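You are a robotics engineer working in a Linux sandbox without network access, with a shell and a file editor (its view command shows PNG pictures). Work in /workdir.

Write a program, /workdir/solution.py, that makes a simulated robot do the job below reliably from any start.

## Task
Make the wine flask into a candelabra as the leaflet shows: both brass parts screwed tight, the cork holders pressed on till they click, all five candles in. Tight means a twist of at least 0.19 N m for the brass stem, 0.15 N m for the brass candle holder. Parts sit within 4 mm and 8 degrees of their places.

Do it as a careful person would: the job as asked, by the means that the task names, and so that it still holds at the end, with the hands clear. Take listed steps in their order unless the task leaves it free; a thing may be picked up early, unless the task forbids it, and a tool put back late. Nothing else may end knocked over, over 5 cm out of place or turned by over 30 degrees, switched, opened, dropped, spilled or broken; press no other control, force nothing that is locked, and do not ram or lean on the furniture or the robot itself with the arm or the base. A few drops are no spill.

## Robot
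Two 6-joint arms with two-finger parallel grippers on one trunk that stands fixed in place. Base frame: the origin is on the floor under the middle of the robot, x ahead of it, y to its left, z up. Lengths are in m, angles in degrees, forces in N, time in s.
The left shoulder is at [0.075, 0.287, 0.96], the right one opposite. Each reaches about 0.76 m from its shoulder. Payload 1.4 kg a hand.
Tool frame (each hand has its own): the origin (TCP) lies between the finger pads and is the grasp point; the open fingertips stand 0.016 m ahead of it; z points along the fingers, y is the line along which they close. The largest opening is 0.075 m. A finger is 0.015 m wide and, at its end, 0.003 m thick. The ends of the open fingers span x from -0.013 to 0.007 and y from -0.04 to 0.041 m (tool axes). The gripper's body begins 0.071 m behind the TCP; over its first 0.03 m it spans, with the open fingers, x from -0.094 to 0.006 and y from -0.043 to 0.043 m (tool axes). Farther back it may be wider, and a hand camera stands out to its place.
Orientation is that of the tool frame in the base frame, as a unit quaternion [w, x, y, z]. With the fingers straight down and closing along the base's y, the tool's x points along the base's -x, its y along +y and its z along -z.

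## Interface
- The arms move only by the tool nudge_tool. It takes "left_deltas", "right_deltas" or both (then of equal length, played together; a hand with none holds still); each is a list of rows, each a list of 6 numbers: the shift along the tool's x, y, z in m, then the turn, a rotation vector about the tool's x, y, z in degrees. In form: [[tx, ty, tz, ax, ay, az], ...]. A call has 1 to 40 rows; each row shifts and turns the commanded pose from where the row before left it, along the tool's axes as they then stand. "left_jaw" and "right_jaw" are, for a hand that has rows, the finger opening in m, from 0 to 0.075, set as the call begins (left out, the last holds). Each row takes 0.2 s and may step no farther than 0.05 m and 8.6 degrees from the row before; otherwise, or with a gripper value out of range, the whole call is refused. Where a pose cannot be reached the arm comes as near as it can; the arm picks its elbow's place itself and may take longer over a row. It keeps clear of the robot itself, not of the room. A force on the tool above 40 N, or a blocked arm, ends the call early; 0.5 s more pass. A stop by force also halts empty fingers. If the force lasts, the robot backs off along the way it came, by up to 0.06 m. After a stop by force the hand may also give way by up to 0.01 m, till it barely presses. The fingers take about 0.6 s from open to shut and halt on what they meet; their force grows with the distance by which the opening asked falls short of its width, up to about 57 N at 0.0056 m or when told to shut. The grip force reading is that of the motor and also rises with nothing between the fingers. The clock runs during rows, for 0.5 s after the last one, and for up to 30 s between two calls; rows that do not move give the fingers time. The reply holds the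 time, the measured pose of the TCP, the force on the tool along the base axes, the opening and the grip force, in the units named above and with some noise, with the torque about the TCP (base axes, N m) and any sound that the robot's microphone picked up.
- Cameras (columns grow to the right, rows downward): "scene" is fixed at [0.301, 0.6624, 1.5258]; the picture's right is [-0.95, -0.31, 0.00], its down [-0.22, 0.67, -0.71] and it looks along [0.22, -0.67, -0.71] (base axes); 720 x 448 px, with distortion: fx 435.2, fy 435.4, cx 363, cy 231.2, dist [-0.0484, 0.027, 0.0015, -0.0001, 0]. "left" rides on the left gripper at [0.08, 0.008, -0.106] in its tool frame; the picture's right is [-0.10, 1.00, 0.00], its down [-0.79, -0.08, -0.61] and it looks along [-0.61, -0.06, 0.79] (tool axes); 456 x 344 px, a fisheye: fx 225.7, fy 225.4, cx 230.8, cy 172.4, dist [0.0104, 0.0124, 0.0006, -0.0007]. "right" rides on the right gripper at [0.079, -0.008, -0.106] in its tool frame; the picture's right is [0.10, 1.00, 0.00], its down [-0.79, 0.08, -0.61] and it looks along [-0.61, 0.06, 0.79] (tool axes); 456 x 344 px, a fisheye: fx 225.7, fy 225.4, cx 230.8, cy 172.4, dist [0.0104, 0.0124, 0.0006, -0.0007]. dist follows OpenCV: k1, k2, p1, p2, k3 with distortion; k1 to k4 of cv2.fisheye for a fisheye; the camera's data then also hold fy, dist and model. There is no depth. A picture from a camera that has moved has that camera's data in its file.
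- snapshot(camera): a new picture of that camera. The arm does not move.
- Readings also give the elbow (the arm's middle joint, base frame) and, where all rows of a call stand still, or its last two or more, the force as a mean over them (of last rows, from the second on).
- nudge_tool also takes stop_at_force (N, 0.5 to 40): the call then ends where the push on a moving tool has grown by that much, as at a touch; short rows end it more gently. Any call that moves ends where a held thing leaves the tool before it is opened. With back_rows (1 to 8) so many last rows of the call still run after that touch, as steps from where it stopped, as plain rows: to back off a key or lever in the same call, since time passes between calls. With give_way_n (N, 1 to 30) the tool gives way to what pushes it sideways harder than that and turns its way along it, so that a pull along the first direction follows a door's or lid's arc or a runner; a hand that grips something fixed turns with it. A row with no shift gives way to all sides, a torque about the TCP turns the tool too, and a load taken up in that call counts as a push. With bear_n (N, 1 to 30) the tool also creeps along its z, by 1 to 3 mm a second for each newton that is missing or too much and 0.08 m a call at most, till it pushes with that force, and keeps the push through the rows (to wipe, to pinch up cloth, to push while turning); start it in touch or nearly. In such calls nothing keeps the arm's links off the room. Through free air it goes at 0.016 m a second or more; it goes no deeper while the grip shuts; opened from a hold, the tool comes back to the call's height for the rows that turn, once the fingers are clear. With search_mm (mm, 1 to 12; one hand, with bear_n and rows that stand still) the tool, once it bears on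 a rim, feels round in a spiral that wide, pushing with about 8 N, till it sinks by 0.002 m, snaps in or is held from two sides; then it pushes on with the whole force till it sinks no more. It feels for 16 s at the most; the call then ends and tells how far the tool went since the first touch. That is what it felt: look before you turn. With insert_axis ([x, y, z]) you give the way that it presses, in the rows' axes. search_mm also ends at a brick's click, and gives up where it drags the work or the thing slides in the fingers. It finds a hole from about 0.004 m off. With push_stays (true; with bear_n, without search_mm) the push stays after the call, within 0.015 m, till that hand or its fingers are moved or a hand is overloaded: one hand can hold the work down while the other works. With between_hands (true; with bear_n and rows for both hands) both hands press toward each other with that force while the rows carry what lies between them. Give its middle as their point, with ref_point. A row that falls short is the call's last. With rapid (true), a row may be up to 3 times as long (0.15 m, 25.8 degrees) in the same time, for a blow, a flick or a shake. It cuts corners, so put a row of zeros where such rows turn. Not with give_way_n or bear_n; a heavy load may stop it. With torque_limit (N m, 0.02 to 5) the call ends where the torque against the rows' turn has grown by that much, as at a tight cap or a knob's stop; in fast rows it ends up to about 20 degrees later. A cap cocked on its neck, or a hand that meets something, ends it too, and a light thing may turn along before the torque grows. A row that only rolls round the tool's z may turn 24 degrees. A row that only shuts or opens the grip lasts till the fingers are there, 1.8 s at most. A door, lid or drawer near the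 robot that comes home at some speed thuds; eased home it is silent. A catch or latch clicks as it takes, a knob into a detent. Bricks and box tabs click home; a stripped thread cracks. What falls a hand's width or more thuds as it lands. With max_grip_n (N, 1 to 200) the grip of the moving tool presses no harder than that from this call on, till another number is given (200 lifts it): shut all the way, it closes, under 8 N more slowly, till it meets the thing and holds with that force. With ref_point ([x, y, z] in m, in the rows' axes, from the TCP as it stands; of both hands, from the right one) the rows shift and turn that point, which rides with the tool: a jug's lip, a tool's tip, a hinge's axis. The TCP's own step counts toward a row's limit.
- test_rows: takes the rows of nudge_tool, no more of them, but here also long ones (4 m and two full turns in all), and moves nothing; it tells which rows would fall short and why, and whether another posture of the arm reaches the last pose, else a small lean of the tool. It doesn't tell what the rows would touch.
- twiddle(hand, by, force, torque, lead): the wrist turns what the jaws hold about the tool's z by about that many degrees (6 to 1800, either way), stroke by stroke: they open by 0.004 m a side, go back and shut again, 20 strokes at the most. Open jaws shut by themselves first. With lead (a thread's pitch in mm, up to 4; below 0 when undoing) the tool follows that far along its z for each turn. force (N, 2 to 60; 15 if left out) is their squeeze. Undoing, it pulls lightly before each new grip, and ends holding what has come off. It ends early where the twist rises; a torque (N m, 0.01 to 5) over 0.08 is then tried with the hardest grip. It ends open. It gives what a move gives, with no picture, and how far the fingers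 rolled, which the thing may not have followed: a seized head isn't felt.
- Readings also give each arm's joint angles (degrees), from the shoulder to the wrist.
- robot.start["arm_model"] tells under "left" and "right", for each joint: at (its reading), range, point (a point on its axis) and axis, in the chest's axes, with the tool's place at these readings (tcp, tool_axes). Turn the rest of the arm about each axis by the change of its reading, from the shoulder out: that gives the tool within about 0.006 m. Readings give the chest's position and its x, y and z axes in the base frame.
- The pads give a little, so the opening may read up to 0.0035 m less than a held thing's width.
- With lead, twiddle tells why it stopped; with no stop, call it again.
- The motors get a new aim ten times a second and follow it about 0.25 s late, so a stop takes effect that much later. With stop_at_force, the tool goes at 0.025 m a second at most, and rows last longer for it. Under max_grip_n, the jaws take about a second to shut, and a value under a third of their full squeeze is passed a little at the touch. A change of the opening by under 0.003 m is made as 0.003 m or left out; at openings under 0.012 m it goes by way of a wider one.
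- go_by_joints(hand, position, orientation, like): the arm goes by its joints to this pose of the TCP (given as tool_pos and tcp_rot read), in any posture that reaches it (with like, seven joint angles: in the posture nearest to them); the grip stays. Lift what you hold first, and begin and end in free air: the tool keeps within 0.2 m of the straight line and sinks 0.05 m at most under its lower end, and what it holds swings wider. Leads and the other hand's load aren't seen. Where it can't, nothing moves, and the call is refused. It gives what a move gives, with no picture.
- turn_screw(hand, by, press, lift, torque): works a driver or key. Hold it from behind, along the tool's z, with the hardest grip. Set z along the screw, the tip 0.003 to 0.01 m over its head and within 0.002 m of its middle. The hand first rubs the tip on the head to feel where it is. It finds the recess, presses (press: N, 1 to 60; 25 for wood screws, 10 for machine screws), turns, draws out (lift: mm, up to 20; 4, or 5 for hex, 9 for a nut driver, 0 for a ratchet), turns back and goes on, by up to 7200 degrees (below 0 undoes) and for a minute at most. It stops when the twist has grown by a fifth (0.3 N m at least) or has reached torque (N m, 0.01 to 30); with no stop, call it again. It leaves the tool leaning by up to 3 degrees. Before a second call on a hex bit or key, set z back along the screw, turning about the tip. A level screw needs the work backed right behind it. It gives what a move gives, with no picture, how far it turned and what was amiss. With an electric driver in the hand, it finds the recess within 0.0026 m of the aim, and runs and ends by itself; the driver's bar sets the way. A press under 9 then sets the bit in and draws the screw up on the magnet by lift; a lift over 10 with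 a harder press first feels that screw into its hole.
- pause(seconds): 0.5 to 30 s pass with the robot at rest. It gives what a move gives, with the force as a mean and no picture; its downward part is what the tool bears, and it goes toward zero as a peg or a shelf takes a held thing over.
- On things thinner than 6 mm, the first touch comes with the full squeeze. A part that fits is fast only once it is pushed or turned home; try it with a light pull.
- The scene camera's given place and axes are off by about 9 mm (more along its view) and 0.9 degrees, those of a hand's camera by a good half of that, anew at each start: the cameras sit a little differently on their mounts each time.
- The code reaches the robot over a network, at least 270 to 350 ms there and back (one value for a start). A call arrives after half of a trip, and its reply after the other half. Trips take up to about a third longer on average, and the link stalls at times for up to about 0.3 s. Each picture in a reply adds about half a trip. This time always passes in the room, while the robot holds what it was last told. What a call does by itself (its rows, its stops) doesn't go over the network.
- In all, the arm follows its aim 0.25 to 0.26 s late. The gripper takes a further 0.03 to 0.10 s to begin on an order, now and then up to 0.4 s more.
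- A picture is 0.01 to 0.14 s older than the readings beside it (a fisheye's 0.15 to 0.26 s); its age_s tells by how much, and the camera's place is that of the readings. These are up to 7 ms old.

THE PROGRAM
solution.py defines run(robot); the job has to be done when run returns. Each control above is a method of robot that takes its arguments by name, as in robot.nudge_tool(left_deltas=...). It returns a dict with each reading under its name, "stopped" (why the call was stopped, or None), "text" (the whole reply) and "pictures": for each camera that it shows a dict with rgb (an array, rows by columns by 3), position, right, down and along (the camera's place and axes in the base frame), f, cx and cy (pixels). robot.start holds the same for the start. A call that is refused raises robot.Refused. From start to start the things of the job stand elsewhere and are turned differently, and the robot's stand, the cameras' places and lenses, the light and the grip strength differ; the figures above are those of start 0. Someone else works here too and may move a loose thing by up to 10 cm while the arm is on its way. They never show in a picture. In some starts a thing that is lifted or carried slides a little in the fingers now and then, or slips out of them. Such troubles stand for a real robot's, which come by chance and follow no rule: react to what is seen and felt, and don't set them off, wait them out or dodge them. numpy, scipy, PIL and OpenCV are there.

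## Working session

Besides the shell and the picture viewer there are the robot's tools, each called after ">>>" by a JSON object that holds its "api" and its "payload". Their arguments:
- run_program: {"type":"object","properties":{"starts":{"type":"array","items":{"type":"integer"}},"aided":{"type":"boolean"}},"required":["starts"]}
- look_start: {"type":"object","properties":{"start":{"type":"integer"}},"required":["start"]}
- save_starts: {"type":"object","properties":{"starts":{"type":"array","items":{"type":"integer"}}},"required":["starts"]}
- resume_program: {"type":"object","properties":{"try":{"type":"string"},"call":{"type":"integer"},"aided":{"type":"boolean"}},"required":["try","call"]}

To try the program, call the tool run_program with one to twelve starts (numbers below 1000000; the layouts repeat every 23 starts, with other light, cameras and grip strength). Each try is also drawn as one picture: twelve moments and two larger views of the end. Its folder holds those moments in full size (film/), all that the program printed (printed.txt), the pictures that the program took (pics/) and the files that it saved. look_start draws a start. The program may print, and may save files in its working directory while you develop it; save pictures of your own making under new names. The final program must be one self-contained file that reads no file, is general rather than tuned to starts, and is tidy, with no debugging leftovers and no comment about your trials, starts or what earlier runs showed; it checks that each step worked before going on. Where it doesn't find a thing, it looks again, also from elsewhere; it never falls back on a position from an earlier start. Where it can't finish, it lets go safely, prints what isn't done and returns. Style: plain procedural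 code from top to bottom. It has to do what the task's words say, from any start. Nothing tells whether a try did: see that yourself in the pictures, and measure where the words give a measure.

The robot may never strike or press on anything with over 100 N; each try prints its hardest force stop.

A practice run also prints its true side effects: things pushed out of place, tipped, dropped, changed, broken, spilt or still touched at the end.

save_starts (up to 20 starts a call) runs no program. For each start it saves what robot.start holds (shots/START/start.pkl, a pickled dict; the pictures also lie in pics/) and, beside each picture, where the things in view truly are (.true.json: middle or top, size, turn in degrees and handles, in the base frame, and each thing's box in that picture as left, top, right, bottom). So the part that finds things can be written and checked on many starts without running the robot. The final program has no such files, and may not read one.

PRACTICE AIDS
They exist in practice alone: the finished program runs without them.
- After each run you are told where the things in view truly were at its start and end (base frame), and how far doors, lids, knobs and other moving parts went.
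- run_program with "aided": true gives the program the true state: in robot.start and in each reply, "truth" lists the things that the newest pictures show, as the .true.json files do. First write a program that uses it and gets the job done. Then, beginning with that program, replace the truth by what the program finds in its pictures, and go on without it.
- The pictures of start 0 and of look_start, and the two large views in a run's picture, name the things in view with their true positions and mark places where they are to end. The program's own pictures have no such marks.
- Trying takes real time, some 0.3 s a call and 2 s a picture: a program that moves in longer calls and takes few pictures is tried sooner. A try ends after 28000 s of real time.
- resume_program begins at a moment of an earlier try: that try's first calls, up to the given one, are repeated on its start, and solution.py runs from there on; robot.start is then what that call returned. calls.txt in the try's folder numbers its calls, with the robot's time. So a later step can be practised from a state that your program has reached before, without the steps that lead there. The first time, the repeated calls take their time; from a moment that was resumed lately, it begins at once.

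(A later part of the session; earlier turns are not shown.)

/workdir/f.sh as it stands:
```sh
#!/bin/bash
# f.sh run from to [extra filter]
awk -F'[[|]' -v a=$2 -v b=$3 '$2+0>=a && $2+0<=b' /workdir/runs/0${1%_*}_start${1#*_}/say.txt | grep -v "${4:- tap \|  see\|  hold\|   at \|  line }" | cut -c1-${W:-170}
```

```bash
cd /workdir && cat src/i_mount.py src/j_job.py
```

```text
# ---------------------------------------------------------------- putting parts on

HOVER = 16
LEAN = 0.1
ON_SEAT = np.array([0.3, 0.3, 0.4, 1, 1, 0])        # how a part may sit off on its seat
SWIVEL = np.array([0.2, 0.2, 0.5, 0.3, 0.3, 5])     # and a wooden arm, which is free to turn there


def seat_pose(kind, base, seat, height=0.0):
    """The pose of a part this high over its seat. The dark arm goes along the table, the pale one across it."""
    R = pose(base)[1] if kind == 'pale' else turn_onto(UP, pose(base)[1][:, 2])
    return spot(base, seat + height * UP), R @ spin(2, 90)


def bring(kind, base, seat, entry):
    """Picks up the handiest part of a kind so that it can go on its seat, if need be after shifting it."""
    for count in range(1, 6):
        if len(every(kind)) < KIT[kind]:
            search([kind], 12 if len(every(kind)) == len(mounted(kind)) else 2)
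        parts = [thing for thing in every(kind) if not thing['mounted']]
        if not parts:
            raise RuntimeError('no %s was found' % NAMES[kind])
        goal = options(kind, *seat_pose(kind, base, seat), entry + HOVER, others(*parts))
        goal += np.where(grasps(kind)[2] < 4, 0, np.inf)
        plans = [(*best_grasp(kind, picks(thing), goal), thing) for thing in parts]
        cost, hand, grasp, thing = min(plans, key=lambda plan: plan[0])
        if cost < picks(thing).min() + (goal + grasps(kind)[2]).min() + 3 * count ** 2:
            say('bring', kind, cost)
            fetch(thing, hand, grasp)
            return thing
        shift(min(parts, key=lambda thing: picks(thing).min()), goal, [])
    raise RuntimeError('no way was found to bring the %s' % NAMES[kind])


def inspect(hand, focus):
    """Looks at a point of the candelabra and at the part that is held there. Tells whether both were seen."""
    picture, seen = photograph(hand), False
    for distance, _, thing in sorted((clearance(focus[None], [thing])[0], thing['number'], thing) for thing in mounted(*KIT)):
        if distance < 50:
            fit = track(picture, thing, focus, 0.45, None if seen else 6 * ON_TABLE, mounted('flask')[0])
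            say('  see', thing['kind'], hand[0], '%.2f %.0f' % (fit['score'], fit['surprise']), fit['upset'])
            seen |= fit['good']
    return all([check_hold(picture, arm['held']) for arm in ARM.values() if arm['held']]) and seen


def offset(thing, base, seat, height=0.0):
    """How far a part is from this height over its seat, by what both hands see."""
    if not any([inspect(hand, spot(base, seat + height * UP)) for hand in HANDS]):
        raise RuntimeError('the %s and its seat cannot be seen' % NAMES[thing['kind']])
    return pose(thing)[0] - spot(base, seat + height * UP)


def watch(hand, target, sink):
    """Takes a hand to where its camera sees the other hand's work from the side."""
    cost, _, p, R = viewpoint(hand, target, (5, 25), np.cross(tool(OTHER[hand])[1][:, 1], UP), sink)
    say('  watch', cost, norm(p + R @ ARM[hand]['camera']['p'] - target).round())
    if cost < np.inf:
        travel(hand, p, R)


def line_up(thing, base, seat, entry, symmetry, bias):
    """Brings a held part just over where it goes on, so that the arc of a dip meets that place."""
    hand, off = thing['parent'], offset(thing, base, seat, entry)
    for count in range(7):
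        mouth, R = seat_pose(thing['kind'], base, seat, entry)
        arc = jacobian(hand, joints(hand), thing['p'])[:3, 1]
        miss = norm(off - bias - off[2] * arc / arc[2])
        askew = between(pose(thing)[1][:, 2], R[:, 2])
        say('  line', off.round(2), 'miss %.2f askew %.1f' % (miss, askew))
        if miss < 0.4 + 0.03 * count and askew < 2.5 and 0.8 < off[2] < 8:
            return
        if miss > 5 or askew > 2.5:
            glide(hand, *holding(thing, mouth + (7 if askew < 5 else 12) * UP, R @ symmetry), step=3)
        elif not 1.5 < off[2] < 7:
            dip(hand, thing['p'], off[2] - 4.5)
        trim(hand, thing['p'], mouth + bias, 0.3 if miss < 2 else 0.8, arc)
        off = offset(thing, base, seat, entry)


def enter(thing, base, seat, entry, symmetry):
    """Gets a held part started on its rod, peg or socket. After a miss it aims a hair aside."""
    hand = thing['parent']
    for count in range(6):
        if count % 3 == 0:
            watch(OTHER[hand], spot(base, seat + (entry - 8) * UP), entry + HOVER)
        line_up(thing, base, seat, entry, symmetry, 0.2 * count * level(137.5 * count))
        if not dip(hand, thing['p'], pose(thing)[0][2] - spot(base, seat + (entry - min(entry, 6)) * UP)[2]):
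            say('  wiggle', (pose(thing)[0] - spot(base, seat + entry * UP)).round(1))
            wiggle(hand)
        loosen(mounted('flask')[0], 0.4 * ON_TABLE)
        off = offset(thing, base, seat, entry)
        say('  DIP', thing['kind'], count, off.round(1), lag(hand).round(1))
        if norm(off[:2]) < 2.5 and off[2] < (0.7 - norm(off[:2]) if thing['kind'] == 'cork' else -2.5):
            return
        dip(hand, thing['p'], off[2] - 5)
    raise RuntimeError('the %s does not go on' % NAMES[thing['kind']])


def lower(thing, base, seat, height):
    """Slides a held part, which its rod or socket guides, to this height over its seat."""
    hand = thing['parent']
    p, R = tool(hand)
    drop = pose(thing)[0][2] - spot(base, seat + height * UP)[2]
    if abs(drop) > 12:
        glide(hand, p - drop * pose(base)[1][:, 2], R, step=4, touching=True)
        drop -= p[2] - tool(hand)[0][2]
    if abs(drop) > 1.5 and not dip(hand, thing['p'], drop):
        wiggle(hand)


def interlock(pale, dark, seat, symmetry):
    """Turns the pale arm on the rod till it is square to the dark one, and lets their notches take each other."""
    hand = pale['parent']
    lower(pale, dark, seat, 19)
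    for count in range(10):
        offset(pale, dark, seat, 14)
        p, R = seat_pose('pale', dark, seat, 19)
        skew = turn_vector(pose(pale)[1] @ (R @ symmetry).T)[2]
        say('  skew', skew, (pose(pale)[0] - p).round(1))
        if abs(skew) < 0.7 + 0.1 * count:
            if not dip(hand, pale['p'], pose(pale)[0][2] - p[2] + 12):
                wiggle(hand)
            if offset(pale, dark, seat, 14)[2] < -2.5:
                return
            lower(pale, dark, seat, 21)
        glide(hand, *holding(pale, p, R @ symmetry), step=3, touching=True)
    raise RuntimeError('the wooden arms do not lock into each other')


def press(cork, base, seat):
    """Bears down on a held cork holder, harder and harder till it clicks, and steers against any drift.
    The push leans a little toward the flask's foot, so that the flask doesn't tip."""
    hand = cork['parent']
    p, R = tool(hand)
    lean, steer = LEAN * level(heading(mounted('flask')[0]['p'] - p)), 0 * UP
    for push in np.arange(3, 30, 1.5):
        moved = tool(hand)[0] - p
        if norm(moved / [10, 10, 22]) > 1:
            break
        steer = steer - 0.12 * moved * [1, 1, 0]
        ARM[hand]['load'] = steer + push * (lean - UP)
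        q = aim(hand, p + moved * UP, R)[0]
        text = play(hand, [q + bearing(hand, q) + FRICTION * [0, 1, 0, 0, 0, 0]], still=2)
        if push % 3 == 0 or 'click' in text: inspect(OTHER[hand], spot(base, seat))
        say('  press', push, (tool(hand)[0] - p).round(1), (pose(cork)[0] - spot(base, seat)).round(1), between(pose(cork)[1][:, 2], UP).round(1), lag(hand).round(1), ARM[hand]['opening'])
        if 'click' in text:
            break
    ARM[hand]['load'] = 0 * UP
    relax(hand)


def sits(thing, hand):
    """Tells whether a hand's camera shows a part on its seat."""
    picture, seat = photograph(hand), thing['p']
    for other in mounted(*KIT):
        if other is not thing and norm(middle(other) - middle(thing)) < 100 and other['kind'] != 'dark':
            track(picture, other)
    if thing['kind'] in ('dark', 'pale'):
        fit = track(picture, thing, least=0.4, upset=SWIVEL, of=mounted('dark')[0])
    else:
        fit = track(picture, thing, least=0.4, upset=[1, 1, 4, 4, 4, 0])
    say('  ON', thing['kind'], hand[0], '%.2f %.2f %.2f' % (fit['score'], fit['colour'], fit['shown']), fit['upset'], (thing['p'] - seat).round(1), between(thing['R'][:, 2], UP).round(1))
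    return fit['good'] and fit['colour'] > 0.15 and norm(thing['p'] - seat) < 3 and between(thing['R'][:, 2], UP) < 7


def is_on(thing):
    """Looks from several sides whether a part is on its seat."""
    for hand, slopes in zip(HANDS * 2, ((10, 30), (10, 30), (30, 60), (30, 60))):
        park(OTHER[hand])
        cost, _, p, R = viewpoint(hand, middle(thing), slopes)
        if cost < np.inf:
            travel(hand, p, R)
            if sits(thing, hand):
                return True
    return False


def fell_on(kind, base, seat):
    """Tells whether a part that went missing lies on its seat."""
    if kind not in JOB['fallen'] or len(every(kind)) >= KIT[kind]:
        return False
    thing = add(kind, base, seat, pose(base)[1].T @ seat_pose(kind, base, seat)[1], ON_SEAT)
    try:
        thing['mounted'] = is_on(thing)
    finally:
        if not thing['mounted']:
            forget(thing)
    return thing['mounted']


def mount(kind, base, seat, entry):
    """Puts a part on its seat. It meets its rod, peg or socket at the height entry over that seat."""
    if len(every(kind)) < KIT[kind]:
        search([kind], 3)
    if fell_on(kind, base, seat):
        return
    thing = bring(kind, base, seat, entry)
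    hand = thing['parent']
    p, R = seat_pose(kind, base, seat)
    symmetry = R.T @ handiest(thing, p, R, entry + HOVER)
    travel(hand, *holding(thing, p + (entry + HOVER) * UP, R @ symmetry))
    enter(thing, base, seat, entry, symmetry)
    if kind == 'pale':
        interlock(thing, base, seat, symmetry)
    if kind == 'cork':
        keep()
        press(thing, base, seat)
    for _ in range(3):
        lower(thing, base, seat, 0)
        height = offset(thing, base, seat)[2]
        say('  down', (pose(thing)[0] - spot(base, seat)).round(1))
        if height < (8 if kind == 'cork' else 3):
            break
    else:
        raise RuntimeError('the %s does not go down' % NAMES[kind])
    hang(thing, base, ON_SEAT + SWIVEL * (kind == 'dark') / 3)
    R = turn_onto(thing['R'][:, 2], UP) @ thing['R']
    if kind == 'pale':
        R = spin(2, 90 * np.sign(R[1, 0]))
    thing.update(p=seat + max(height, 0) * (kind == 'cork') * UP, R=R, mounted=True)
    let_go(hand, thing, min(entry + HOVER, 35))
    if not any([sits(thing, looking) for looking in HANDS]) and not is_on(thing):
        JOB['fallen'].add(kind)
        lose(thing, 'did not stay on')


# ---------------------------------------------------------------- screwing and pressing

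THREADS = {'stem': (184.5, 10), 'holder': (72.5, 24)}       # height when screwed down, and most strokes to get there


def twist(hand):
    """The clockwise torque that the hand exerts, judged by how far the joints trail their commands."""
    q = joints(hand)
    J = jacobian(hand, q, PINCH) * np.repeat([np.degrees(1e-3), 1], 3)[:, None]
    way = np.linalg.solve(J, [0, 0, 0, 0, 0, -1])
    torques = (lag(hand) - bearing(hand, q) - FRICTION * np.tanh(20 * way)) * STIFFNESS
    likely = np.diag([3, 3, 6, 0.1, 0.1, 1]) ** 2
    noise = np.diag(FRICTION * STIFFNESS * [0.4, 0.6, 0.6, 0.5, 0.2, 0.15]) ** 2
    return -(likely @ J @ np.linalg.solve(J.T @ likely @ J + noise, torques))[5]


def waist(thing):
    return spot(thing, (HOLDS[thing['kind']][1][0] + 1) * UP)


def reach_for(thing):
    """Puts the open fingers over a mounted part, at the start of the widest clockwise stroke that a hand can make."""
    kind, plans = thing['kind'], []
    for hand in HANDS:
        for pitch in (25, 30, 35):
            yaws = heading(middle(thing) - SHOULDER[hand]) + np.arange(55, -51, -5)
            R = attitude(yaws, pitch)
            cost = efforts(hand, kind, waist(thing) - R @ PINCH, R, 20, others(thing))
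            R = max(np.split(R, np.flatnonzero(cost > 8)), key=len)[1:]
            plans.append((-len(R), np.median(cost), hand, pitch, R))
    _, _, hand, _, stroke = min(plans)
    if len(stroke) < 5:
        raise RuntimeError('the %s cannot be got at' % NAMES[kind])
    park(OTHER[hand])
    grip(hand, wide(kind))
    travel(hand, waist(thing) - stroke[0] @ PINCH + 20 * UP, stroke[0])
    inspect(hand, waist(thing))
    return hand, stroke


def wring(thing, hand, stroke, limit):
    """Grips a mounted part and turns it through a stroke, or till the twist passes a limit. Returns the twists.
    The hand bears down meanwhile, so that the thread takes and the flask stays put."""
    flask = mounted('flask')[0]
    loosen(thing, [0.05, 0.05, 0.4, 0.1, 0.1, 0])
    if not inspect(hand, waist(thing)):
        raise RuntimeError('the %s cannot be seen' % NAMES[thing['kind']])
    if norm((spot(hand, PINCH) - waist(thing)) / [5, 5, 12]) > 1:
        glide(hand, waist(thing) - stroke[0] @ PINCH, stroke[0], step=4)
    centre_on(hand, waist(thing), 1.8)
    grip(hand, 0)
    if ARM[hand]['opening'] < HOLDS[thing['kind']][0] - 6:
        raise RuntimeError('the %s was not caught' % NAMES[thing['kind']])
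    centre, felt = np.r_[waist(thing)[:2], spot(hand, PINCH)[2]], []
    ARM[hand]['load'] = -8 * UP
    for R in np.array_split(stroke, len(stroke) // 6 + 1):
        follow(hand, aim(hand, centre - R @ PINCH, R)[0], touching=True, still=0)
        felt.append(twist(hand))
        if felt[-1] > limit or norm((spot(hand, PINCH) - centre)[:2]) > 12:
            break
    ARM[hand]['load'] = 0 * UP
    relax(hand)
    drift = (spot(hand, PINCH) - centre) * [1, 1, 0]
    say('  stroke', np.array(felt), thing['p'].round(1), flask['p'].round(1), ARM[hand]['opening'], drift.round(1))
    if norm(drift) > 3:
        flask['p'] += drift
    loosen(flask, (0.3 + 0.4 * norm(drift)) * ON_TABLE)
    grip(hand, wide(thing['kind']))
    return felt


def screw(kind):
    """Turns a brass part clockwise, stroke by stroke, till it is down and takes a twist well over what is asked."""
    thing, (down, most) = mounted(kind)[0], THREADS[kind]
    hand, stroke = reach_for(thing)
    say('screw', kind, hand, len(stroke))
    felt, free, stiff = [], 0.15, 0
    for _ in range(most):
        felt += wring(thing, hand, stroke, free + 0.35)
        free = min(np.median(felt[:12] + [0.15] * 4), 0.3)
        stiff = (stiff + 1) * (felt[-1] > free + 0.35 or min(felt[-3:]) > free + 0.23)
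        if stiff and thing['p'][2] < down + min(1.2 * stiff, 3):
            R = tool(hand)[1]
            glide(hand, waist(thing) - R @ PINCH + 20 * UP, R)
            inspect(hand, waist(thing))
            return
        follow(hand, aim(hand, waist(thing) - stroke @ PINCH, stroke)[0][::-1], still=2)
    raise RuntimeError('the %s does not get tight' % NAMES[kind])


def find_cross():
    """Sees how far the wooden arms have turned along with the screwing."""
    arms = mounted('dark') + mounted('pale')
    for hand in HANDS:
        park(OTHER[hand])
        travel(hand, *viewpoint(hand, middle(arms[0]) + 30 * UP, (30, 60))[2:])
        picture = photograph(hand)
        solids = blockers(hand, *arms)
        spread = np.diag([2, 2, 2, 0.5, 0.5, 2.5]) ** 2
        fits = [[match(picture, arm['form'], pose(arm)[0], spin(2, angle) @ pose(arm)[1], spread, solids) for arm in arms]
                for angle in range(0, 180, 6)]
        scores = [dark['score'] + pale['score'] + 0.1 * (dark['colour'] + pale['colour']) for dark, pale in fits]
        say('cross', np.array(scores))
        loosen(mounted('flask')[0], 2 * ON_TABLE)
        arms[0]['R'] = spin(2, 6 * np.argmax(scores)) @ arms[0]['R']
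        loosen(arms[0], 0.6 * SWIVEL)
        take_bearings(picture)
        if not any([track(picture, arm)['good'] for arm in arms]):
            raise RuntimeError('the wooden arms cannot be seen')
        say('  heading', [heading(pose(arm)[1][:, 0]).round(1) for arm in arms])


# ---------------------------------------------------------------- the job

ROD = 82                                    # height of the rod's end over the stem's rim


def stack(kind, below, height, entry):
    if not mounted(kind):
        mount(kind, mounted(below)[0], height * UP, entry)


def on_peg(kind, height):
    """Puts a part on the farthest peg that lacks one."""
    pegs = [(arm, np.array([x, 0, height])) for arm in mounted('dark', 'pale') for x in (-PEG, PEG)
            if clearance(spot(arm, [x, 0, height])[None], mounted(kind))[0] > 20]
    if pegs:
        mount(kind, *max(pegs, key=lambda peg: spot(*peg)[0]), 26.4 - height)


def empty_sockets():
    return [socket for socket in mounted('cork', 'holder') if not any(thing['parent'] is socket for thing in THINGS)]


def set_candle():
    """Fills the socket that is farthest from the arm which fetches the candles, so that none stands in the way."""
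    search(['rack'], 8)
    if not every('rack'):
        raise RuntimeError('the candles were not found')
    shoulder = min(SHOULDER.values(), key=lambda shoulder: norm(shoulder - every('rack')[0]['p']))
    for socket in sorted(empty_sockets(), key=lambda socket: -norm(middle(socket) - shoulder))[:1]:
        mount('white' if socket['kind'] == 'holder' else 'red', socket, 12 * UP, 16)


def review():
    """Looks the finished candelabra over, and puts back any candle that has come out."""
    while empty_sockets():
        set_candle()
    for candle in mounted('red', 'white'):
        if not is_on(candle):
            JOB['fallen'].add(candle['kind'])
            lose(candle, 'is not in its holder')


def back_off(hand):
    """Lets go of what a hand isn't carrying, and lifts it clear."""
    held = ARM[hand]['held']
    ARM[hand]['load'] = (HOLDS[held['kind']][3] if held else 0) * UP
    relax(hand)
    if not held:
        grip(hand, ARM[hand]['opening'] + 14)
    if gaps(hand, joints(hand)[None], ARM[hand]['opening'])[0] < 15 and not (held and held['kind'] == 'flask'):
        p, R = tool(hand)
        glide(hand, p + 70 * UP, R, step=5, touching=True)
    if held:
        check_hold(photograph(hand), held)


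def set_aside(hand):
    """Puts what a hand holds on a free place of the table."""
    thing = ARM[hand]['held']
    if not thing:
        return
    park(OTHER[hand])
    places = [settle('flask', middle(thing), np.eye(3))] if thing['kind'] == 'flask' else free_places(thing, [], 40)
    if not places:
        raise RuntimeError('there is no place for the %s' % NAMES[thing['kind']])
    put_down(thing, *min(places, key=lambda place: turns_of(thing, *place, LIFT)[0].min()))


def clear_hands():
    """Leaves both hands empty and away from the work, as far as that can be done."""
    for action in (back_off, set_aside, park):
        for hand in HANDS:
            try:
                action(hand)
            except (RuntimeError, JOB['robot'].Refused) as trouble:
                print('While clearing the hands:', trouble)
                say('CLEARING', trouble)


def attempt(action, *arguments):
    """Does a step. When something goes wrong, it clears the hands, looks again and starts the step anew."""
    for count in range(7):
        JOB['setbacks'] = count
        try:
            for thing in every('flask', 'rack') if count > 1 else ():
                look_at(middle(thing))
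            action(*arguments)
            return True
        except (RuntimeError, JOB['robot'].Refused) as trouble:
            print('Trouble:', trouble)
            say('TROUBLE', trouble)
            clear_hands()
            keep()
    return False


STEPS = [('look the table over', survey),
         ('stand the flask within reach', set_flask),
         ('lay out the parts', lay_out),
         ('put the brass stem on', stack, 'stem', 'flask', 189, 12),
         ('screw the brass stem tight', screw, 'stem'),
         ('put the copper pan on', stack, 'pan', 'stem', 22, ROD - 22),
         ('put the dark arm on', stack, 'dark', 'stem', 32.4, ROD - 32.4),
         ('put the pale arm across it', stack, 'pale', 'dark', 0, ROD - 39.4),
         ('put the bead on', stack, 'bead', 'stem', 46.4, ROD - 46.4),
         ('put the middle drip dish on', stack, 'dish', 'stem', 70.4, ROD - 70.4),
         ('put the brass holder on', stack, 'holder', 'stem', 77, ROD - 77),
         ('screw the brass holder tight', screw, 'holder'),
         ('see where the pegs are', find_cross),
         *[('put a drip dish on a peg', on_peg, 'dish', 14)] * 4,
         *[('press a cork holder onto a peg', on_peg, 'cork', 16)] * 4,
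         *[('put a candle in', set_candle)] * 5,
         ('look the candelabra over', review)]


def run(robot):
    if not resume(robot):
        begin_arms(robot)
        begin_scene(robot.start['pictures'])
        JOB['steps'] = list(STEPS)
    steps = JOB['steps']
    while steps and attempt(*steps[0][1:]):
        steps.pop(0)
        say('STEP', steps and steps[0][0])
        keep()
    clear_hands()
    print('Not done: ' + ', '.join(step[0] for step in steps) if steps else 'The candelabra is complete.')
```

```bash
cd /workdir && cat src/z_dev.py tools/nv.py tools/w.py tools/ed.py tools/j.py; ls tools exp runs | head -150 | tr '\n' ' '
```

```text
# ================================================================ development harness
import pickle as _pickle, time as _time, traceback as _tb, types as _types, zlib as _zlib, os as _os
np.set_printoptions(precision=2, suppress=True, linewidth=250, legacy='1.25')
_LOG = []
_OUT = []
_NOTES = []
_DEV = dict(calls=0, pics=0, kept={}, t=0, extra=[])
_RESUME = None
_LIMIT = 5000


def say(*a):
    _OUT.append('[%d|%d] ' % (_DEV['calls'], _DEV['pics']) + ' '.join(('%.2f' % x if isinstance(x, float) else str(x)) for x in a))


def keep():
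    job = dict({k: v for k, v in JOB.items() if k != 'robot'}, steps=len(STEPS) - len(JOB['steps']))
    forms = [t.pop('form') for t in THINGS]
    _DEV['kept'][_DEV['calls']] = _zlib.compress(_pickle.dumps((ARM, job, THINGS)), 1)
    for t, f in zip(THINGS, forms):
        t['form'] = f
    _OUT.append('[%d] kept' % _DEV['calls']) if False else None


def note(picture, thing, fit):
    if 'pixels' in fit:
        _NOTES.append(dict({k: fit[k] for k in ('score', 'colour', 'shown', 'surprise', 'good', 'change', 'p', 'R') if k in fit}, pic=_DEV['pics'],
                           kind=(thing or fit)['kind'], pixels=(fit['pixels'] * 32).astype(np.int16)))


def resume(robot):
    if not _RESUME:
        return False
    q = np.delete(robot.start['left_joint angles'], 2), np.delete(robot.start['right_joint angles'], 2)
    for folder, call, *step in _RESUME:
        arm, job, things = _pickle.loads(_zlib.decompress(_pickle.load(open('/workdir/runs/%s/kept.pkl' % folder, 'rb'))[call]))
        if abs(arm['left']['read'] - q[0]).max() + abs(arm['right']['read'] - q[1]).max() < 2:
            break
    else:
        raise ValueError('no such state')
    ARM.update(arm)
    JOB.update(job, robot=robot)
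    JOB['steps'] = STEPS[(step or [job.get('steps')])[0]:]
    for a in ARM.values():
        a.setdefault('joints', a['read'])
        a['load'] = a['load'] * UP
    THINGS[:] = things
    for t in THINGS:
        t['form'] = SHAPES[t['kind']]
    _DEV['calls'] = call
    return True


_run = run


def run(robot):
    cv2.setNumThreads(1)
    proxy = _types.SimpleNamespace(start=robot.start, Refused=robot.Refused)

    def slim(r):
        return dict(r, pictures={c: {k: v for k, v in p.items() if k != 'rgb'} for c, p in r.get('pictures', {}).items()})
    _LOG.append(('start', {}, slim(robot.start)))

    def wrapped(name):
        def call(**k):
            if _os.path.exists('/workdir/v/STOP') or _time.time() - t0 > _LIMIT:
                raise ValueError('stopped from outside')
            r = getattr(robot, name)(**k)
            _DEV['calls'] += 1
            _DEV['t'] = r.get('t')
            state = {h: {key: np.copy(a.get(key, a['read'])) for key in ('command', 'read', 'errors', 'opening', 'joints', 'bias', 'friction')} for h, a in ARM.items()}
            entry = dict(arm=state, call=_DEV['calls'])
            if name == 'snapshot':
                _DEV['pics'] += 1
                things = [dict({k: t[k] for k in ('number', 'kind', 'p', 'R', 'at', 'mounted')}, parent=t['parent']['number'] if isinstance(t['parent'], dict) else t['parent']) for t in THINGS]
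                entry.update(pic=_DEV['pics'], things=_pickle.dumps((things, {h: (a['camera']['p'], a['camera']['R']) for h, a in ARM.items()})))
            _LOG.append((name, entry, slim(r)))
            extra = [x for x in r.get('text', '').split('\n') if not x.startswith(('t:', 'left_', 'right_', 'chest', 'left joints', 'right joints'))]
            if extra and name != 'snapshot':
                say('TEXT', str(extra)[:300])
            return r
        return call
    for name in ('nudge_tool', 'snapshot', 'pause', 'test_rows', 'twiddle', 'go_by_joints'):
        setattr(proxy, name, wrapped(name))
    t0 = _time.time()
    try:
        _run(proxy)
    except Exception:
        say(_tb.format_exc())
        print('EXC', _tb.format_exc()[-120:])
    finally:
        keep()
        say('real', _time.time() - t0, 'cpu', _time.process_time(), 'robot', _DEV['t'])
        print('calls', _DEV['calls'], 'steps left', len(JOB['steps']))
        _pickle.dump(_LOG, open('log.pkl', 'wb'))
        _pickle.dump(_NOTES, open('notes.pkl', 'wb'))
        _pickle.dump(_DEV['kept'], open('kept.pkl', 'wb'))
        open('say.txt', 'w').write('\n'.join(_OUT) + '\n')
import sys,pickle,glob,time,numpy as np,cv2,types,copy
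sys.path.insert(0,'/workdir/tools')
from sheet import sheet,rundir
np.set_printoptions(precision=2,suppress=True,linewidth=200)
NOTES=[]
def note(picture,thing,fit): NOTES.append((picture,thing,dict(fit,kind=thing['kind']) if thing else fit))
def say(*a): print(*a)
def tag(*a): pass
def keep(): pass
for f in sorted(glob.glob('/workdir/src/[a-y]_*.py')): exec(compile(open(f).read(),f,'exec'))
def log(run): return pickle.load(open(rundir(run)+'/log.pkl','rb'))
def pictures(L): return [(t,c,cam,p,r) for t,c,r in L[1:] for cam,p in r.get('pictures',{}).items()]
def setarm(c):
    for h in HANDS:
        a=c['arm'][h]
        if 'read' in ARM[h] and abs(ARM[h]['read']-a['read']).max()>0.02: ARM[h]['moved']=True
        ARM[h].update(joints=a.get('joints',a['read']-BACKLASH*np.tanh(1.6*(a['command']-a['read'])/FRICTION)).copy(),read=a['read'].copy(),command=a['command'].copy(),opening=float(a['opening']))
def begin(L):
    THINGS.clear();JOB.clear();NOTES.clear()
    for h in HANDS: ARM[h]=dict(errors=np.zeros(29),friction=FRICTION.copy(),bias=np.zeros(6),load=0*UP,held=None)
    take_readings(L[0][2])
    for h in HANDS: ARM[h]['command']=ARM[h]['read'].copy()
    begin_scene(L[0][2]['pictures'])
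def draw(rgb,fits,sc=2,crop=None,g=0.8):
    im=cv2.resize((255*(rgb/255)**g).astype(np.uint8),None,fx=sc,fy=sc,interpolation=cv2.INTER_CUBIC)
    for f in fits:
        if 'pixels' not in f: continue
        col=(0,0,255) if f.get('good') else (255,0,0) if 'good' in f else (255,255,0)
        u=(f['pixels']+.5)*sc-.5
        for x,y in u.round().astype(int): im[y,x]=col
        x,y=u.mean(0).astype(int);cv2.putText(im,'%s %.0f %.0f'%(f['kind'],100*f['score'],100*f['colour']),(int(x)-30,int(u[:,1].min())-3),0,.4,col)
    return im if crop is None else im[int(crop[1]*sc):int(crop[3]*sc),int(crop[0]*sc):int(crop[2]*sc)]
TRUE_NAMES={'copper drip pan':'pan','wooden bead':'bead','dark arm':'dark','pale arm':'pale','tin drip dish':'dish','red candle':'red','white candle':'white','brass stem':'stem','brass candle holder':'holder','cork candle holder':'cork'}
def truths(L):
    T={}
    for t,c,r in L:
        for x in r.get('truth') or []:
            if x['name'] in TRUE_NAMES: T[(TRUE_NAMES[x['name']],)+tuple(x['centre'])]=x
    return [(k[0],np.array(k[1:])*1e3,x) for k,x in T.items()]
def replay(run,order=None):
    L=log(run);begin(L);P=[x for x in pictures(L) if x[2]!='scene'];out=[]
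    for k in order or [4,3,0,1,2,5,6,11,10,7,8,9,12,13]:
        t,c,h,p,r=P[k];setarm(c);allow_for_play();pic=develop(h,p);pic['rgb']=p['rgb'];pic['c']=c;study(pic);pic['eye']=pose(pic['camera']);out.append(pic)
    return L,out
from scipy.spatial import cKDTree
def shape_jac(fit,eye,forms,d):
    """d(normal offset)/d(theta) from pairs of perturbed forms"""
    cols=[];X=fit['points'];Jt=fit['J'][:,:3]
    P0,D0=outline(forms[0],fit['p'],fit['R'],eye);D=unit(D0[cKDTree(P0).query(X)[1]])
    for pair in forms[1:]:
        v=[]
        for f in pair:
            P,Dn=outline(f,fit['p'],fit['R'],eye);Dn=unit(Dn);dd,i=cKDTree(np.c_[P,6*Dn]).query(np.c_[X,6*D]);e=P[i]-X;t=unit(Dn[i]+D);e-=t*(e*t).sum(1)[:,None]
            v.append(np.where(norm(e)<3*d,(e*Jt).sum(1),0))
        cols.append((v[0]-v[1])/(2*d))
    return np.array(cols).T
def variants(f,th,d): return [f(th)]+[(f(th+d*e),f(th-d*e)) for e in np.eye(len(th))]
def sv(s): return '%d_%d'%(28 if s<12 else 29,s)
def load(s,ks=range(14)):
    """survey pictures with truth-calibrated fixed cameras"""
    L=log(sv(s));begin(L);C=pickle.load(open('/workdir/v/cal%d.pkl'%s,'rb'));P=[x for x in pictures(L) if x[2]!='scene']
    for k,p,R in C['things']+C.get('more',[]): add(k,None,p,R,ON_TABLE*.3)
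    for h,e in zip(HANDS,C['errors']): ARM[h]['errors']=e.copy()
    for k in ks:
        t,c,h,p,r=P[k];setarm(c);allow_for_play()
        pic=dict(develop(h,p),rgb=p['rgb'],c=c,k=k,s=s,eye=C['eyes'][k],C=C);pic['camera']=dict(parent=None,p=pic['eye'][0],R=pic['eye'][1]);yield pic
def zoom(pic,f,size=150,mark=True,text=None):
    lo,hi=f['pixels'].min(0),f['pixels'].max(0);c=(lo+hi)/2;sc=size/((hi-lo).max()+12)
    M=np.array([[sc,0,size/2-sc*c[0]],[0,sc,size/2-sc*c[1]]]);im=cv2.warpAffine((255*(pic['rgb']/255)**.75).astype(np.uint8),M,(size,size),flags=cv2.INTER_CUBIC)
    if mark:
        for x,y in ((f['pixels']-c)*sc+size/2).round().astype(int): im[y,x]=(0,255,255)
    cv2.putText(im,text or '%s.%s %.0f %.0f'%(pic.get('s',''),pic['k'],100*f['score'],100*f['colour']),(2,10),0,.38,(0,0,255));return im
import zlib
def state(run,call):
    K=pickle.load(open(rundir(run)+'/kept.pkl','rb'));call=max(k for k in K if k<=call);a,j,t=pickle.loads(zlib.decompress(K[call]))
    ARM.update(a);JOB.clear();JOB.update(j);THINGS[:]=t
    for t in THINGS: t['form']=SHAPES[t['kind']]
    return call
def chartpic():
    im=np.dstack([JOB['leaflet']==0,JOB['bare'],JOB['clutter']==0]).astype(np.uint8)*150+np.uint8(JOB['inside']>0)[...,None]*60
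    im[clearance(GRID+10*UP,THINGS)<3]=255
    return cv2.resize(im[::-1,::-1],None,fx=1.3,fy=1.3)
# w.py run pics scale cols [crop]: pictures with their fits
import sys,pickle,glob,numpy as np,cv2
from sheet import sheet,rundir
def files(d):
    fs=sorted(glob.glob(d+'/pics/*.png'),key=lambda f:int(f.split('/')[-1].split('_')[0]));n=sum(t=='snapshot' for t,c,r in pickle.load(open(d+'/log.pkl','rb')))
    return [None]+fs[len(fs)-n:]
if __name__=='__main__':
    ims=[];sc=float(sys.argv[2]);crop=eval(sys.argv[4]) if len(sys.argv)>4 else None
    for item in sys.argv[1].split():
        run,ks=item.split(':');d=rundir(run);F=files(d);N=pickle.load(open(d+'/notes.pkl','rb'))
        for k in eval('['+ks+']'):
            im=cv2.resize((255*(cv2.imread(F[abs(k)])[...,::-1]/255)**.75).astype(np.uint8),None,fx=sc,fy=sc,interpolation=cv2.INTER_CUBIC)
            for f in N:
                if f['pic']!=k or f['kind']=='fingers' or('good' not in f and f['score']<.5): continue
                col=(0,255,255) if f.get('good') else (255,0,0) if 'good' in f else (255,255,0);u=(f['pixels']/32+.5)*sc-.5
                for x,y in u.round().astype(int): im[y,x]=col
                cv2.putText(im,'%s %.0f %.0f'%(f['kind'],100*f['score'],f['surprise']),(int(u[:,0].max())+3,int(u[:,1].mean())),0,.4,col)
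            if crop: im=im[int(crop[1]*sc):int(crop[3]*sc),int(crop[0]*sc):int(crop[2]*sc)].copy()
            cv2.putText(im,'%s %d %s'%(run,abs(k),F[abs(k)].split('_')[-1][0]),(2,11),0,.4,(255,255,0));ims.append(im)
    sheet(ims,int(sys.argv[3]))
def sub(f,a,b,n=None):
    import glob
    f=glob.glob('/workdir/src/%s_*'%f)[0] if len(f)==1 else f
    s=open(f).read();assert a in s,(f,a);assert n is not None or s.count(a)==1,(f,a,s.count(a));open(f,'w').write(s.replace(a,b))
def fun(f,name,new):
    import glob,re
    f=glob.glob('/workdir/src/%s_*'%f)[0];s=open(f).read()
    m=re.search(r'^def %s\(.*?(?=^\S|\Z)'%name,s,re.S|re.M);assert m,name
    open(f,'w').write(s[:m.start()]+(new.strip('\n')+'\n\n\n' if new else '')+s[m.end():])
from nv import *
L=log(sys.argv[1]);h=sys.argv[2];a,b=int(sys.argv[3]),int(sys.argv[4])
for hh in HANDS: ARM[hh]={}
last=None
for k,(t,c,r) in enumerate(L[:-1]):
    if t!='nudge_tool' or not a<=c['call']<=b: continue
    take_readings(r);q=ARM[h]['read'];cm=L[k+1][1]['arm'][h]['command']
    if last is not None: print(c['call'],'dc',(cm-last[0]).round(1),'dq',(q-last[1]).round(2),'lag',(cm-q).round(1),(forward(h,q)[0]-forward(h,last[1])[0]).round(1))
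    last=cm,q
print(q,'\n',jacobian(h,q)[:3])
exp: base.py e1.py e2.py e3.py e4.py kin.py t0.py t1.py t2.py t3.py t4.py t5.py t6.py t7.py t8.py u1.py v1.py  runs: 003_start0 004_start0 005_start0 006_start0 007_start0 007_start23 007_start46 008_start0 009_start0 010_start0 011_start0 012_start0 013_start0 014_start0 015_start0 016_start0 017_start0 018_start0 019_start0 020_start0 021_start0 022_start0 023_start0 024_start0 025_start0 026_start0 027_start0 028_start0 028_start1 028_start10 028_start11 028_start2 028_start3 028_start4 028_start5 028_start6 028_start7 028_start8 028_start9 029_start12 029_start13 029_start14 029_start15 029_start16 029_start17 029_start18 029_start19 029_start20 029_start21 029_start22 030_start45 031_start0 031_start1 031_start3 031_start5 032_start0 032_start3 033_start3 033_start4 034_start0 034_start1 034_start3 034_start5 035_start1 036_start14 036_start15 036_start22 036_start3 036_start4 036_start5 037_start0 037_start1 037_start13 037_start14 037_start15 037_start16 037_start20 037_start22 037_start3 037_start5 037_start6 037_start9  tools: an1.py an2.py an3.py an4.py an5.py ba.py calib.py calls.py d1.py d2.py d3.py d4.py d5.py d6.py dry.py dv.py ed.py fine.py fitfinger.py fitshape.py geo.py j.py kk.py nv.py ortho.py s1.py s2.py s3.py s4.py s5.py s6.py s7.py s8.py s9.py sheet.py side.py tab.py vis0.py w.py 
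```

```bash
cd /workdir && for s in 0 1 3 5 6 9 13 14 15 16 20 22; do echo "== $s"; grep -E "TROUBLE|CLEARING" runs/037_start$s/say.txt | cut -c1-70 | tr '\n' ';' | sed 's/TROUBLE the//g' | cut -c1-700; echo; done
```

```text
== 0
[489|168]  pale arm does not go down;[504|172] CLEARING the pale arm is not where it was put;[592|202]  pale arm does not go down;[719|246]  pale arm does not go down;[1399|439] TROUBLE no clear way for the left arm;[1425|447] TROUBLE no clear way for the left arm;[1466|457] TROUBLE no clear way for the left arm;[1498|467] TROUBLE no clear way for the left arm;[1528|477] TROUBLE no clear way for the left arm;[1578|494] TROUBLE no clear way for the left arm;[1672|511] TROUBLE no clear way for the left arm;

== 1
[426|145]  pale arm does not go on;[570|195]  pale arm does not go on;[764|257]  pale arm does not go on;[940|315]  pale arm does not go on;[1110|373]  pale arm does not go on;[1277|429]  pale arm does not go on;[1448|483]  pale arm does not go on;

== 3
[487|160]  pale arm does not go on;[675|220]  pale arm does not go on;[842|274]  pale arm does not go on;[1067|348]  pale arm does not go on;[1354|424]  pale arm does not go on;[1567|490]  pale arm does not go on;[1744|552]  pale arm does not go on;

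== 5
[180|59]  brass stem is not where it was put;[230|74] TROUBLE no brass stem was found;[285|91] TROUBLE no brass stem was found;[301|95]  brass stem is not where it was;[357|112] TROUBLE no brass stem was found;[406|126]  brass stem is not where it was;[443|136]  brass stem is not where it was;

== 6
[95|31]  brass stem is not where it was put;[229|72] TROUBLE no brass stem was found;[278|87] TROUBLE no brass stem was found;[327|102]  brass stem is not where it was;[371|115]  brass stem is not where it was;[427|132] TROUBLE no brass stem was found;[455|140]  brass stem is not where it was;[511|157] TROUBLE no brass stem was found;

== 9
[279|85]  dark arm was not caught;[1364|425]  red candle does not go down;

== 13
[54|17]  brass stem is not where it was put;[1328|416]  red candle does not go down;

== 14
[127|40]  brass stem is not where it was;[147|45]  brass stem is not where it was;[161|48]  brass stem is not where it was;[220|66]  brass stem is not where it was;[264|79]  brass stem is not where it was;[281|83]  brass stem is not where it was;[295|86]  brass stem is not where it was;

== 15
[81|25]  drip dish is not where it was;[162|51]  right arm was stopped: stopped in row 14 (right h;[166|52] CLEARING the flask slipped out of the fingers;[200|63]  flask was not found;[228|71]  flask was not found;[265|82]  flask was not found;[283|86]  right arm was stopped: stopped in row 19 (right h;[318|96]  flask was not found;

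== 16
[470|154]  pale arm does not go down;[566|194]  pale arm does not go down;[687|248]  pale arm does not go on;[758|276]  pale arm does not go down;[956|351]  left arm was stopped: it fell short;[1097|409]  pale arm does not go down;[1257|465]  pale arm does not go down;

== 20
[72|24]  brass stem is not where it was put;[144|45]  brass stem is not where it was;[176|54]  brass stem is not where it was;[190|57]  brass stem is not where it was;[231|69]  brass stem is not where it was;[245|72]  brass stem is not where it was;[301|89] TROUBLE no brass stem was found;[350|104] TROUBLE no brass stem was found;

== 22
[111|34]  drip dish was not caught;[123|36]  drip dish is not where it was;[484|138]  right arm was stopped: it fell short;[549|164]  pale arm does not go down;[623|192]  pale arm does not go down;[655|201]  right arm was stopped: stopped in row 7 (right h;[659|202] CLEARING the pale arm slipped out of the fingers;[735|231]  pale arm does not go down;[1609|486]  drip dish does not go on;[1616|487] CLEARING the drip dish does not lie in the fingers as it sh;[1617|487] TROUBLE a hand is not free;[1630|491] CLEARING the drip dish is not where it was put;
```

```bash
cd /workdir && grep -E "STEP put the pale" runs/037_start*/say.txt; grep -n -E "pale|skew|down|wiggle" runs/037_start1/say.txt | grep -v "see" | head -40 | cut -c1-150
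```

```text
runs/037_start0/say.txt:[373|118] STEP put the pale arm across it
runs/037_start1/say.txt:[310|101] STEP put the pale arm across it
runs/037_start13/say.txt:[293|86] STEP put the pale arm across it
runs/037_start16/say.txt:[333|100] STEP put the pale arm across it
runs/037_start22/say.txt:[445|122] STEP put the pale arm across it
runs/037_start3/say.txt:[327|100] STEP put the pale arm across it
runs/037_start9/say.txt:[360|111] STEP put the pale arm across it
78:[158|51]   line [-0.23 -0.84 13.2 ] miss 0.86 askew 0.7
86:[164|53]   line [ 0.3  -0.17  6.86] miss 0.18 askew 1.4
96:[170|57]   down [-0.1 -0.7  2.2]
139:[251|73]   line [ -4.2  -15.84  19.13] miss 14.17 askew 0.5
145:[255|75]   line [ 6.2 10.4  5.2] miss 12.71 askew 0.5
152:[260|77]   line [-1.58 -0.57  5.31] miss 1.05 askew 1.3
158:[263|79]   line [-0.43 -0.47  5.57] miss 0.15 askew 1.2
170:[269|83]   down [0.5 0.5 1. ]
188:[289|91]   line [-0.44 -2.4  12.79] miss 3.57 askew 0.2
197:[294|93]   line [0.59 1.46 2.54] miss 1.56 askew 1.7
206:[298|95]   line [-0.54  0.23  3.45] miss 0.16 askew 1.3
222:[305|99]   down [ 0.7 -0.1  0.2]
225:[310|101] STEP put the pale arm across it
226:[310|101] bring pale 9.02
227:[310|101] fetch pale left [377. 258. 753.] pitch 25.00
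243:[327|107]   line [-2.86 -1.26 16.55] miss 3.14 askew 0.4
253:[332|109]   line [-0.53  0.9   5.01] miss 0.54 askew 1.7
269:[341|111]   line [-0.37  0.33  5.34] miss 0.09 askew 1.5
270:[343|111]   wiggle [ 0.5 -0.5 -0. ]
279:[346|113]   DIP pale 0 [ 1.8 -1.5  0.7] [ 0.   1.8  0.4 -0.5  0.3 -0.1]
288:[351|115]   line [ 0.5   0.11 10.25] miss 1.76 askew 1.4
300:[357|117]   line [-0.34  0.35  2.72] miss 0.02 askew 1.9
301:[359|117]   wiggle [-0.5  0.5 -0.3]
310:[362|119]   DIP pale 1 [-0.9 -0.1  0.1] [-0.   2.1 -0.1 -0.6  0.6 -0.1]
319:[366|121]   line [-1.44  0.19  3.34] miss 1.28 askew 1.8
332:[372|123]   line [ 0.05 -0.04  3.7 ] miss 0.30 askew 1.7
333:[374|123]   wiggle [ 0.6 -0.6 -0.3]
342:[377|125]   DIP pale 2 [ 2.  -1.9  0.9] [-0.   2.   0.  -0.3  0.4 -0.2]
352:[381|127]   line [ 0.86 -2.22  1.63] miss 2.88 askew 1.6
365:[387|129]   line [0.51 0.93 1.35] miss 0.44 askew 2.3
375:[392|131]   line [-0.27  1.07  5.93] miss 0.23 askew 1.7
376:[393|131]   wiggle [-0.2  0.7  0.3]
385:[396|133]   DIP pale 3 [ 1.6 -0.2  1.2] [-0.   1.6  0.1 -0.1  0.4 -0.1]
394:[400|135]   line [0.96 0.43 5.46] miss 2.17 askew 1.8
405:[404|137]   line [-1.2  -0.05  5.61] miss 0.34 askew 1.5
406:[406|137]   wiggle [-0.3 -1.  -0. ]
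415:[409|139]   DIP pale 4 [ 0.3 -1.3  1. ] [ 0.   2.   0.1 -0.   0.4 -0.2]
424:[412|141]   line [-0.72 -0.34  2.46] miss 1.38 askew 1.9
436:[417|143]   line [ 0.94 -0.33  2.86] miss 0.30 askew 1.9
437:[419|143]   wiggle [ 1.9 -1.3  0.2]
```

```bash
cd /workdir && ./f.sh 37_1 310 362 " tap " | cut -c1-140 | head -70; ./py tools/w.py "37_1:110,111,112,113" 2 2 "(60,40,400,300)"
```

```text
[310|101]   ON dark r 0.66 0.80 0.97 False [ 0.1  0.1 -0.2] 0.40
[310|101] STEP put the pale arm across it
[310|101] bring pale 9.02
[310|101] fetch pale left [377. 258. 753.] pitch 25.00
[315|102]   at 50 [ 2.2 -0.4 49.5] moved [-0.  0. -0.]
[317|103]   at 20 [-0.  -0.5 20.4] moved [-0.  0. -0.]
[319|104]   at 0.30 [-0.2 -1.3  0.6] moved [-0.  0. -0.]
[321|104]   got 16.80 [-0.3 -0.4  0.9]
[323|105]   hold l 0.72 0 False [-20.9   0.1  31.6] [-0.42 -0.01 -0.91]
[324|105]   watch 4.57 261.00
[326|106]   see stem l 0.00 0 False
[326|106]   see dark l 0.84 4 False
[326|106]   see pan l 0.61 2 False
[326|106]   hold l 0.75 1 False [-20.7   0.1  31.3] [-0.42 -0.01 -0.91]
[327|107]   see stem r 0.65 1 False
[327|107]   see dark r 0.72 2 False
[327|107]   see pan r 0.59 3 False
[327|107]   hold r 0.63 2 False [-20.9   0.   31.6] [-0.42 -0.01 -0.91]
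[327|107]   line [-2.86 -1.26 16.55] miss 3.14 askew 0.4
[331|108]   see stem l 0.00 0 False
[331|108]   see dark l 0.83 1 False
[331|108]   see pan l 0.62 1 False
[331|108]   hold l 0.74 1 False [-20.8   0.   31.5] [-0.42 -0.01 -0.91]
[332|109]   see stem r 0.61 1 False
[332|109]   see dark r 0.74 1 False
[332|109]   see pan r 0.61 4 False
[332|109]   hold r 0.61 4 False [-20.9   0.   31.6] [-0.42 -0.01 -0.91]
[332|109]   line [-0.53  0.9   5.01] miss 0.54 askew 1.7
[340|110]   see stem l 0.00 0 False
[340|110]   see dark l 0.84 1 False
[340|110]   see pan l 0.61 1 False
[340|110]   hold l 0.74 1 False [-20.8   0.   31.5] [-0.42 -0.01 -0.91]
[341|111]   see stem r 0.61 0 False
[341|111]   see dark r 0.74 1 False
[341|111]   see pan r 0.62 3 False
[341|111]   hold r 0.62 2 False [-20.8   0.   31.6] [-0.42 -0.01 -0.91]
[341|111]   line [-0.37  0.33  5.34] miss 0.09 askew 1.5
[343|111]   wiggle [ 0.5 -0.5 -0. ]
[345|112]   see stem l 0.00 0 False
[345|112]   see dark l 0.85 1 False
[345|112]   see pan l 0.67 1 False
[345|112]   hold l 0.75 1 False [-20.8  -0.   31.5] [-0.42 -0.01 -0.91]
[346|113]   see stem r 0.60 0 False
[346|113]   see dark r 0.73 1 False
[346|113]   see pan r 0.61 2 False
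[346|113]   hold r 0.61 1 False [-20.9  -0.   31.6] [-0.42 -0.01 -0.91]
[346|113]   DIP pale 0 [ 1.8 -1.5  0.7] [ 0.   1.8  0.4 -0.5  0.3 -0.1]
[350|114]   see stem l 0.00 0 False
[350|114]   see dark l 0.85 3 False
[350|114]   see pan l 0.59 1 False
[350|114]   hold l 0.75 1 False [-20.8  -0.   31.5] [-0.42 -0.01 -0.91]
[351|115]   see stem r 0.63 1 False
[351|115]   see dark r 0.75 0 False
[351|115]   see pan r 0.62 2 False
[351|115]   hold r 0.66 4 False [-20.9  -0.   31.6] [-0.42 -0.01 -0.91]
[351|115]   line [ 0.5   0.11 10.25] miss 1.76 askew 1.4
[356|116]   see stem l 0.00 0 False
[356|116]   see dark l 0.84 1 False
[356|116]   see pan l 0.62 1 False
[356|116]   hold l 0.75 0 False [-20.9  -0.   31.6] [-0.42 -0.01 -0.91]
[357|117]   see stem r 0.58 0 False
[357|117]   see dark r 0.73 0 False
[357|117]   see pan r 0.61 1 False
[357|117]   hold r 0.59 1 False [-20.9  -0.   31.6] [-0.42 -0.01 -0.91]
[357|117]   line [-0.34  0.35  2.72] miss 0.02 askew 1.9
[359|117]   wiggle [-0.5  0.5 -0.3]
[361|118]   see stem l 0.00 0 False
[361|118]   see dark l 0.83 1 False
[361|118]   see pan l 0.61 1 False
[361|118]   hold l 0.75 0 False [-20.9  -0.   31.5] [-0.42 -0.01 -0.91]
```

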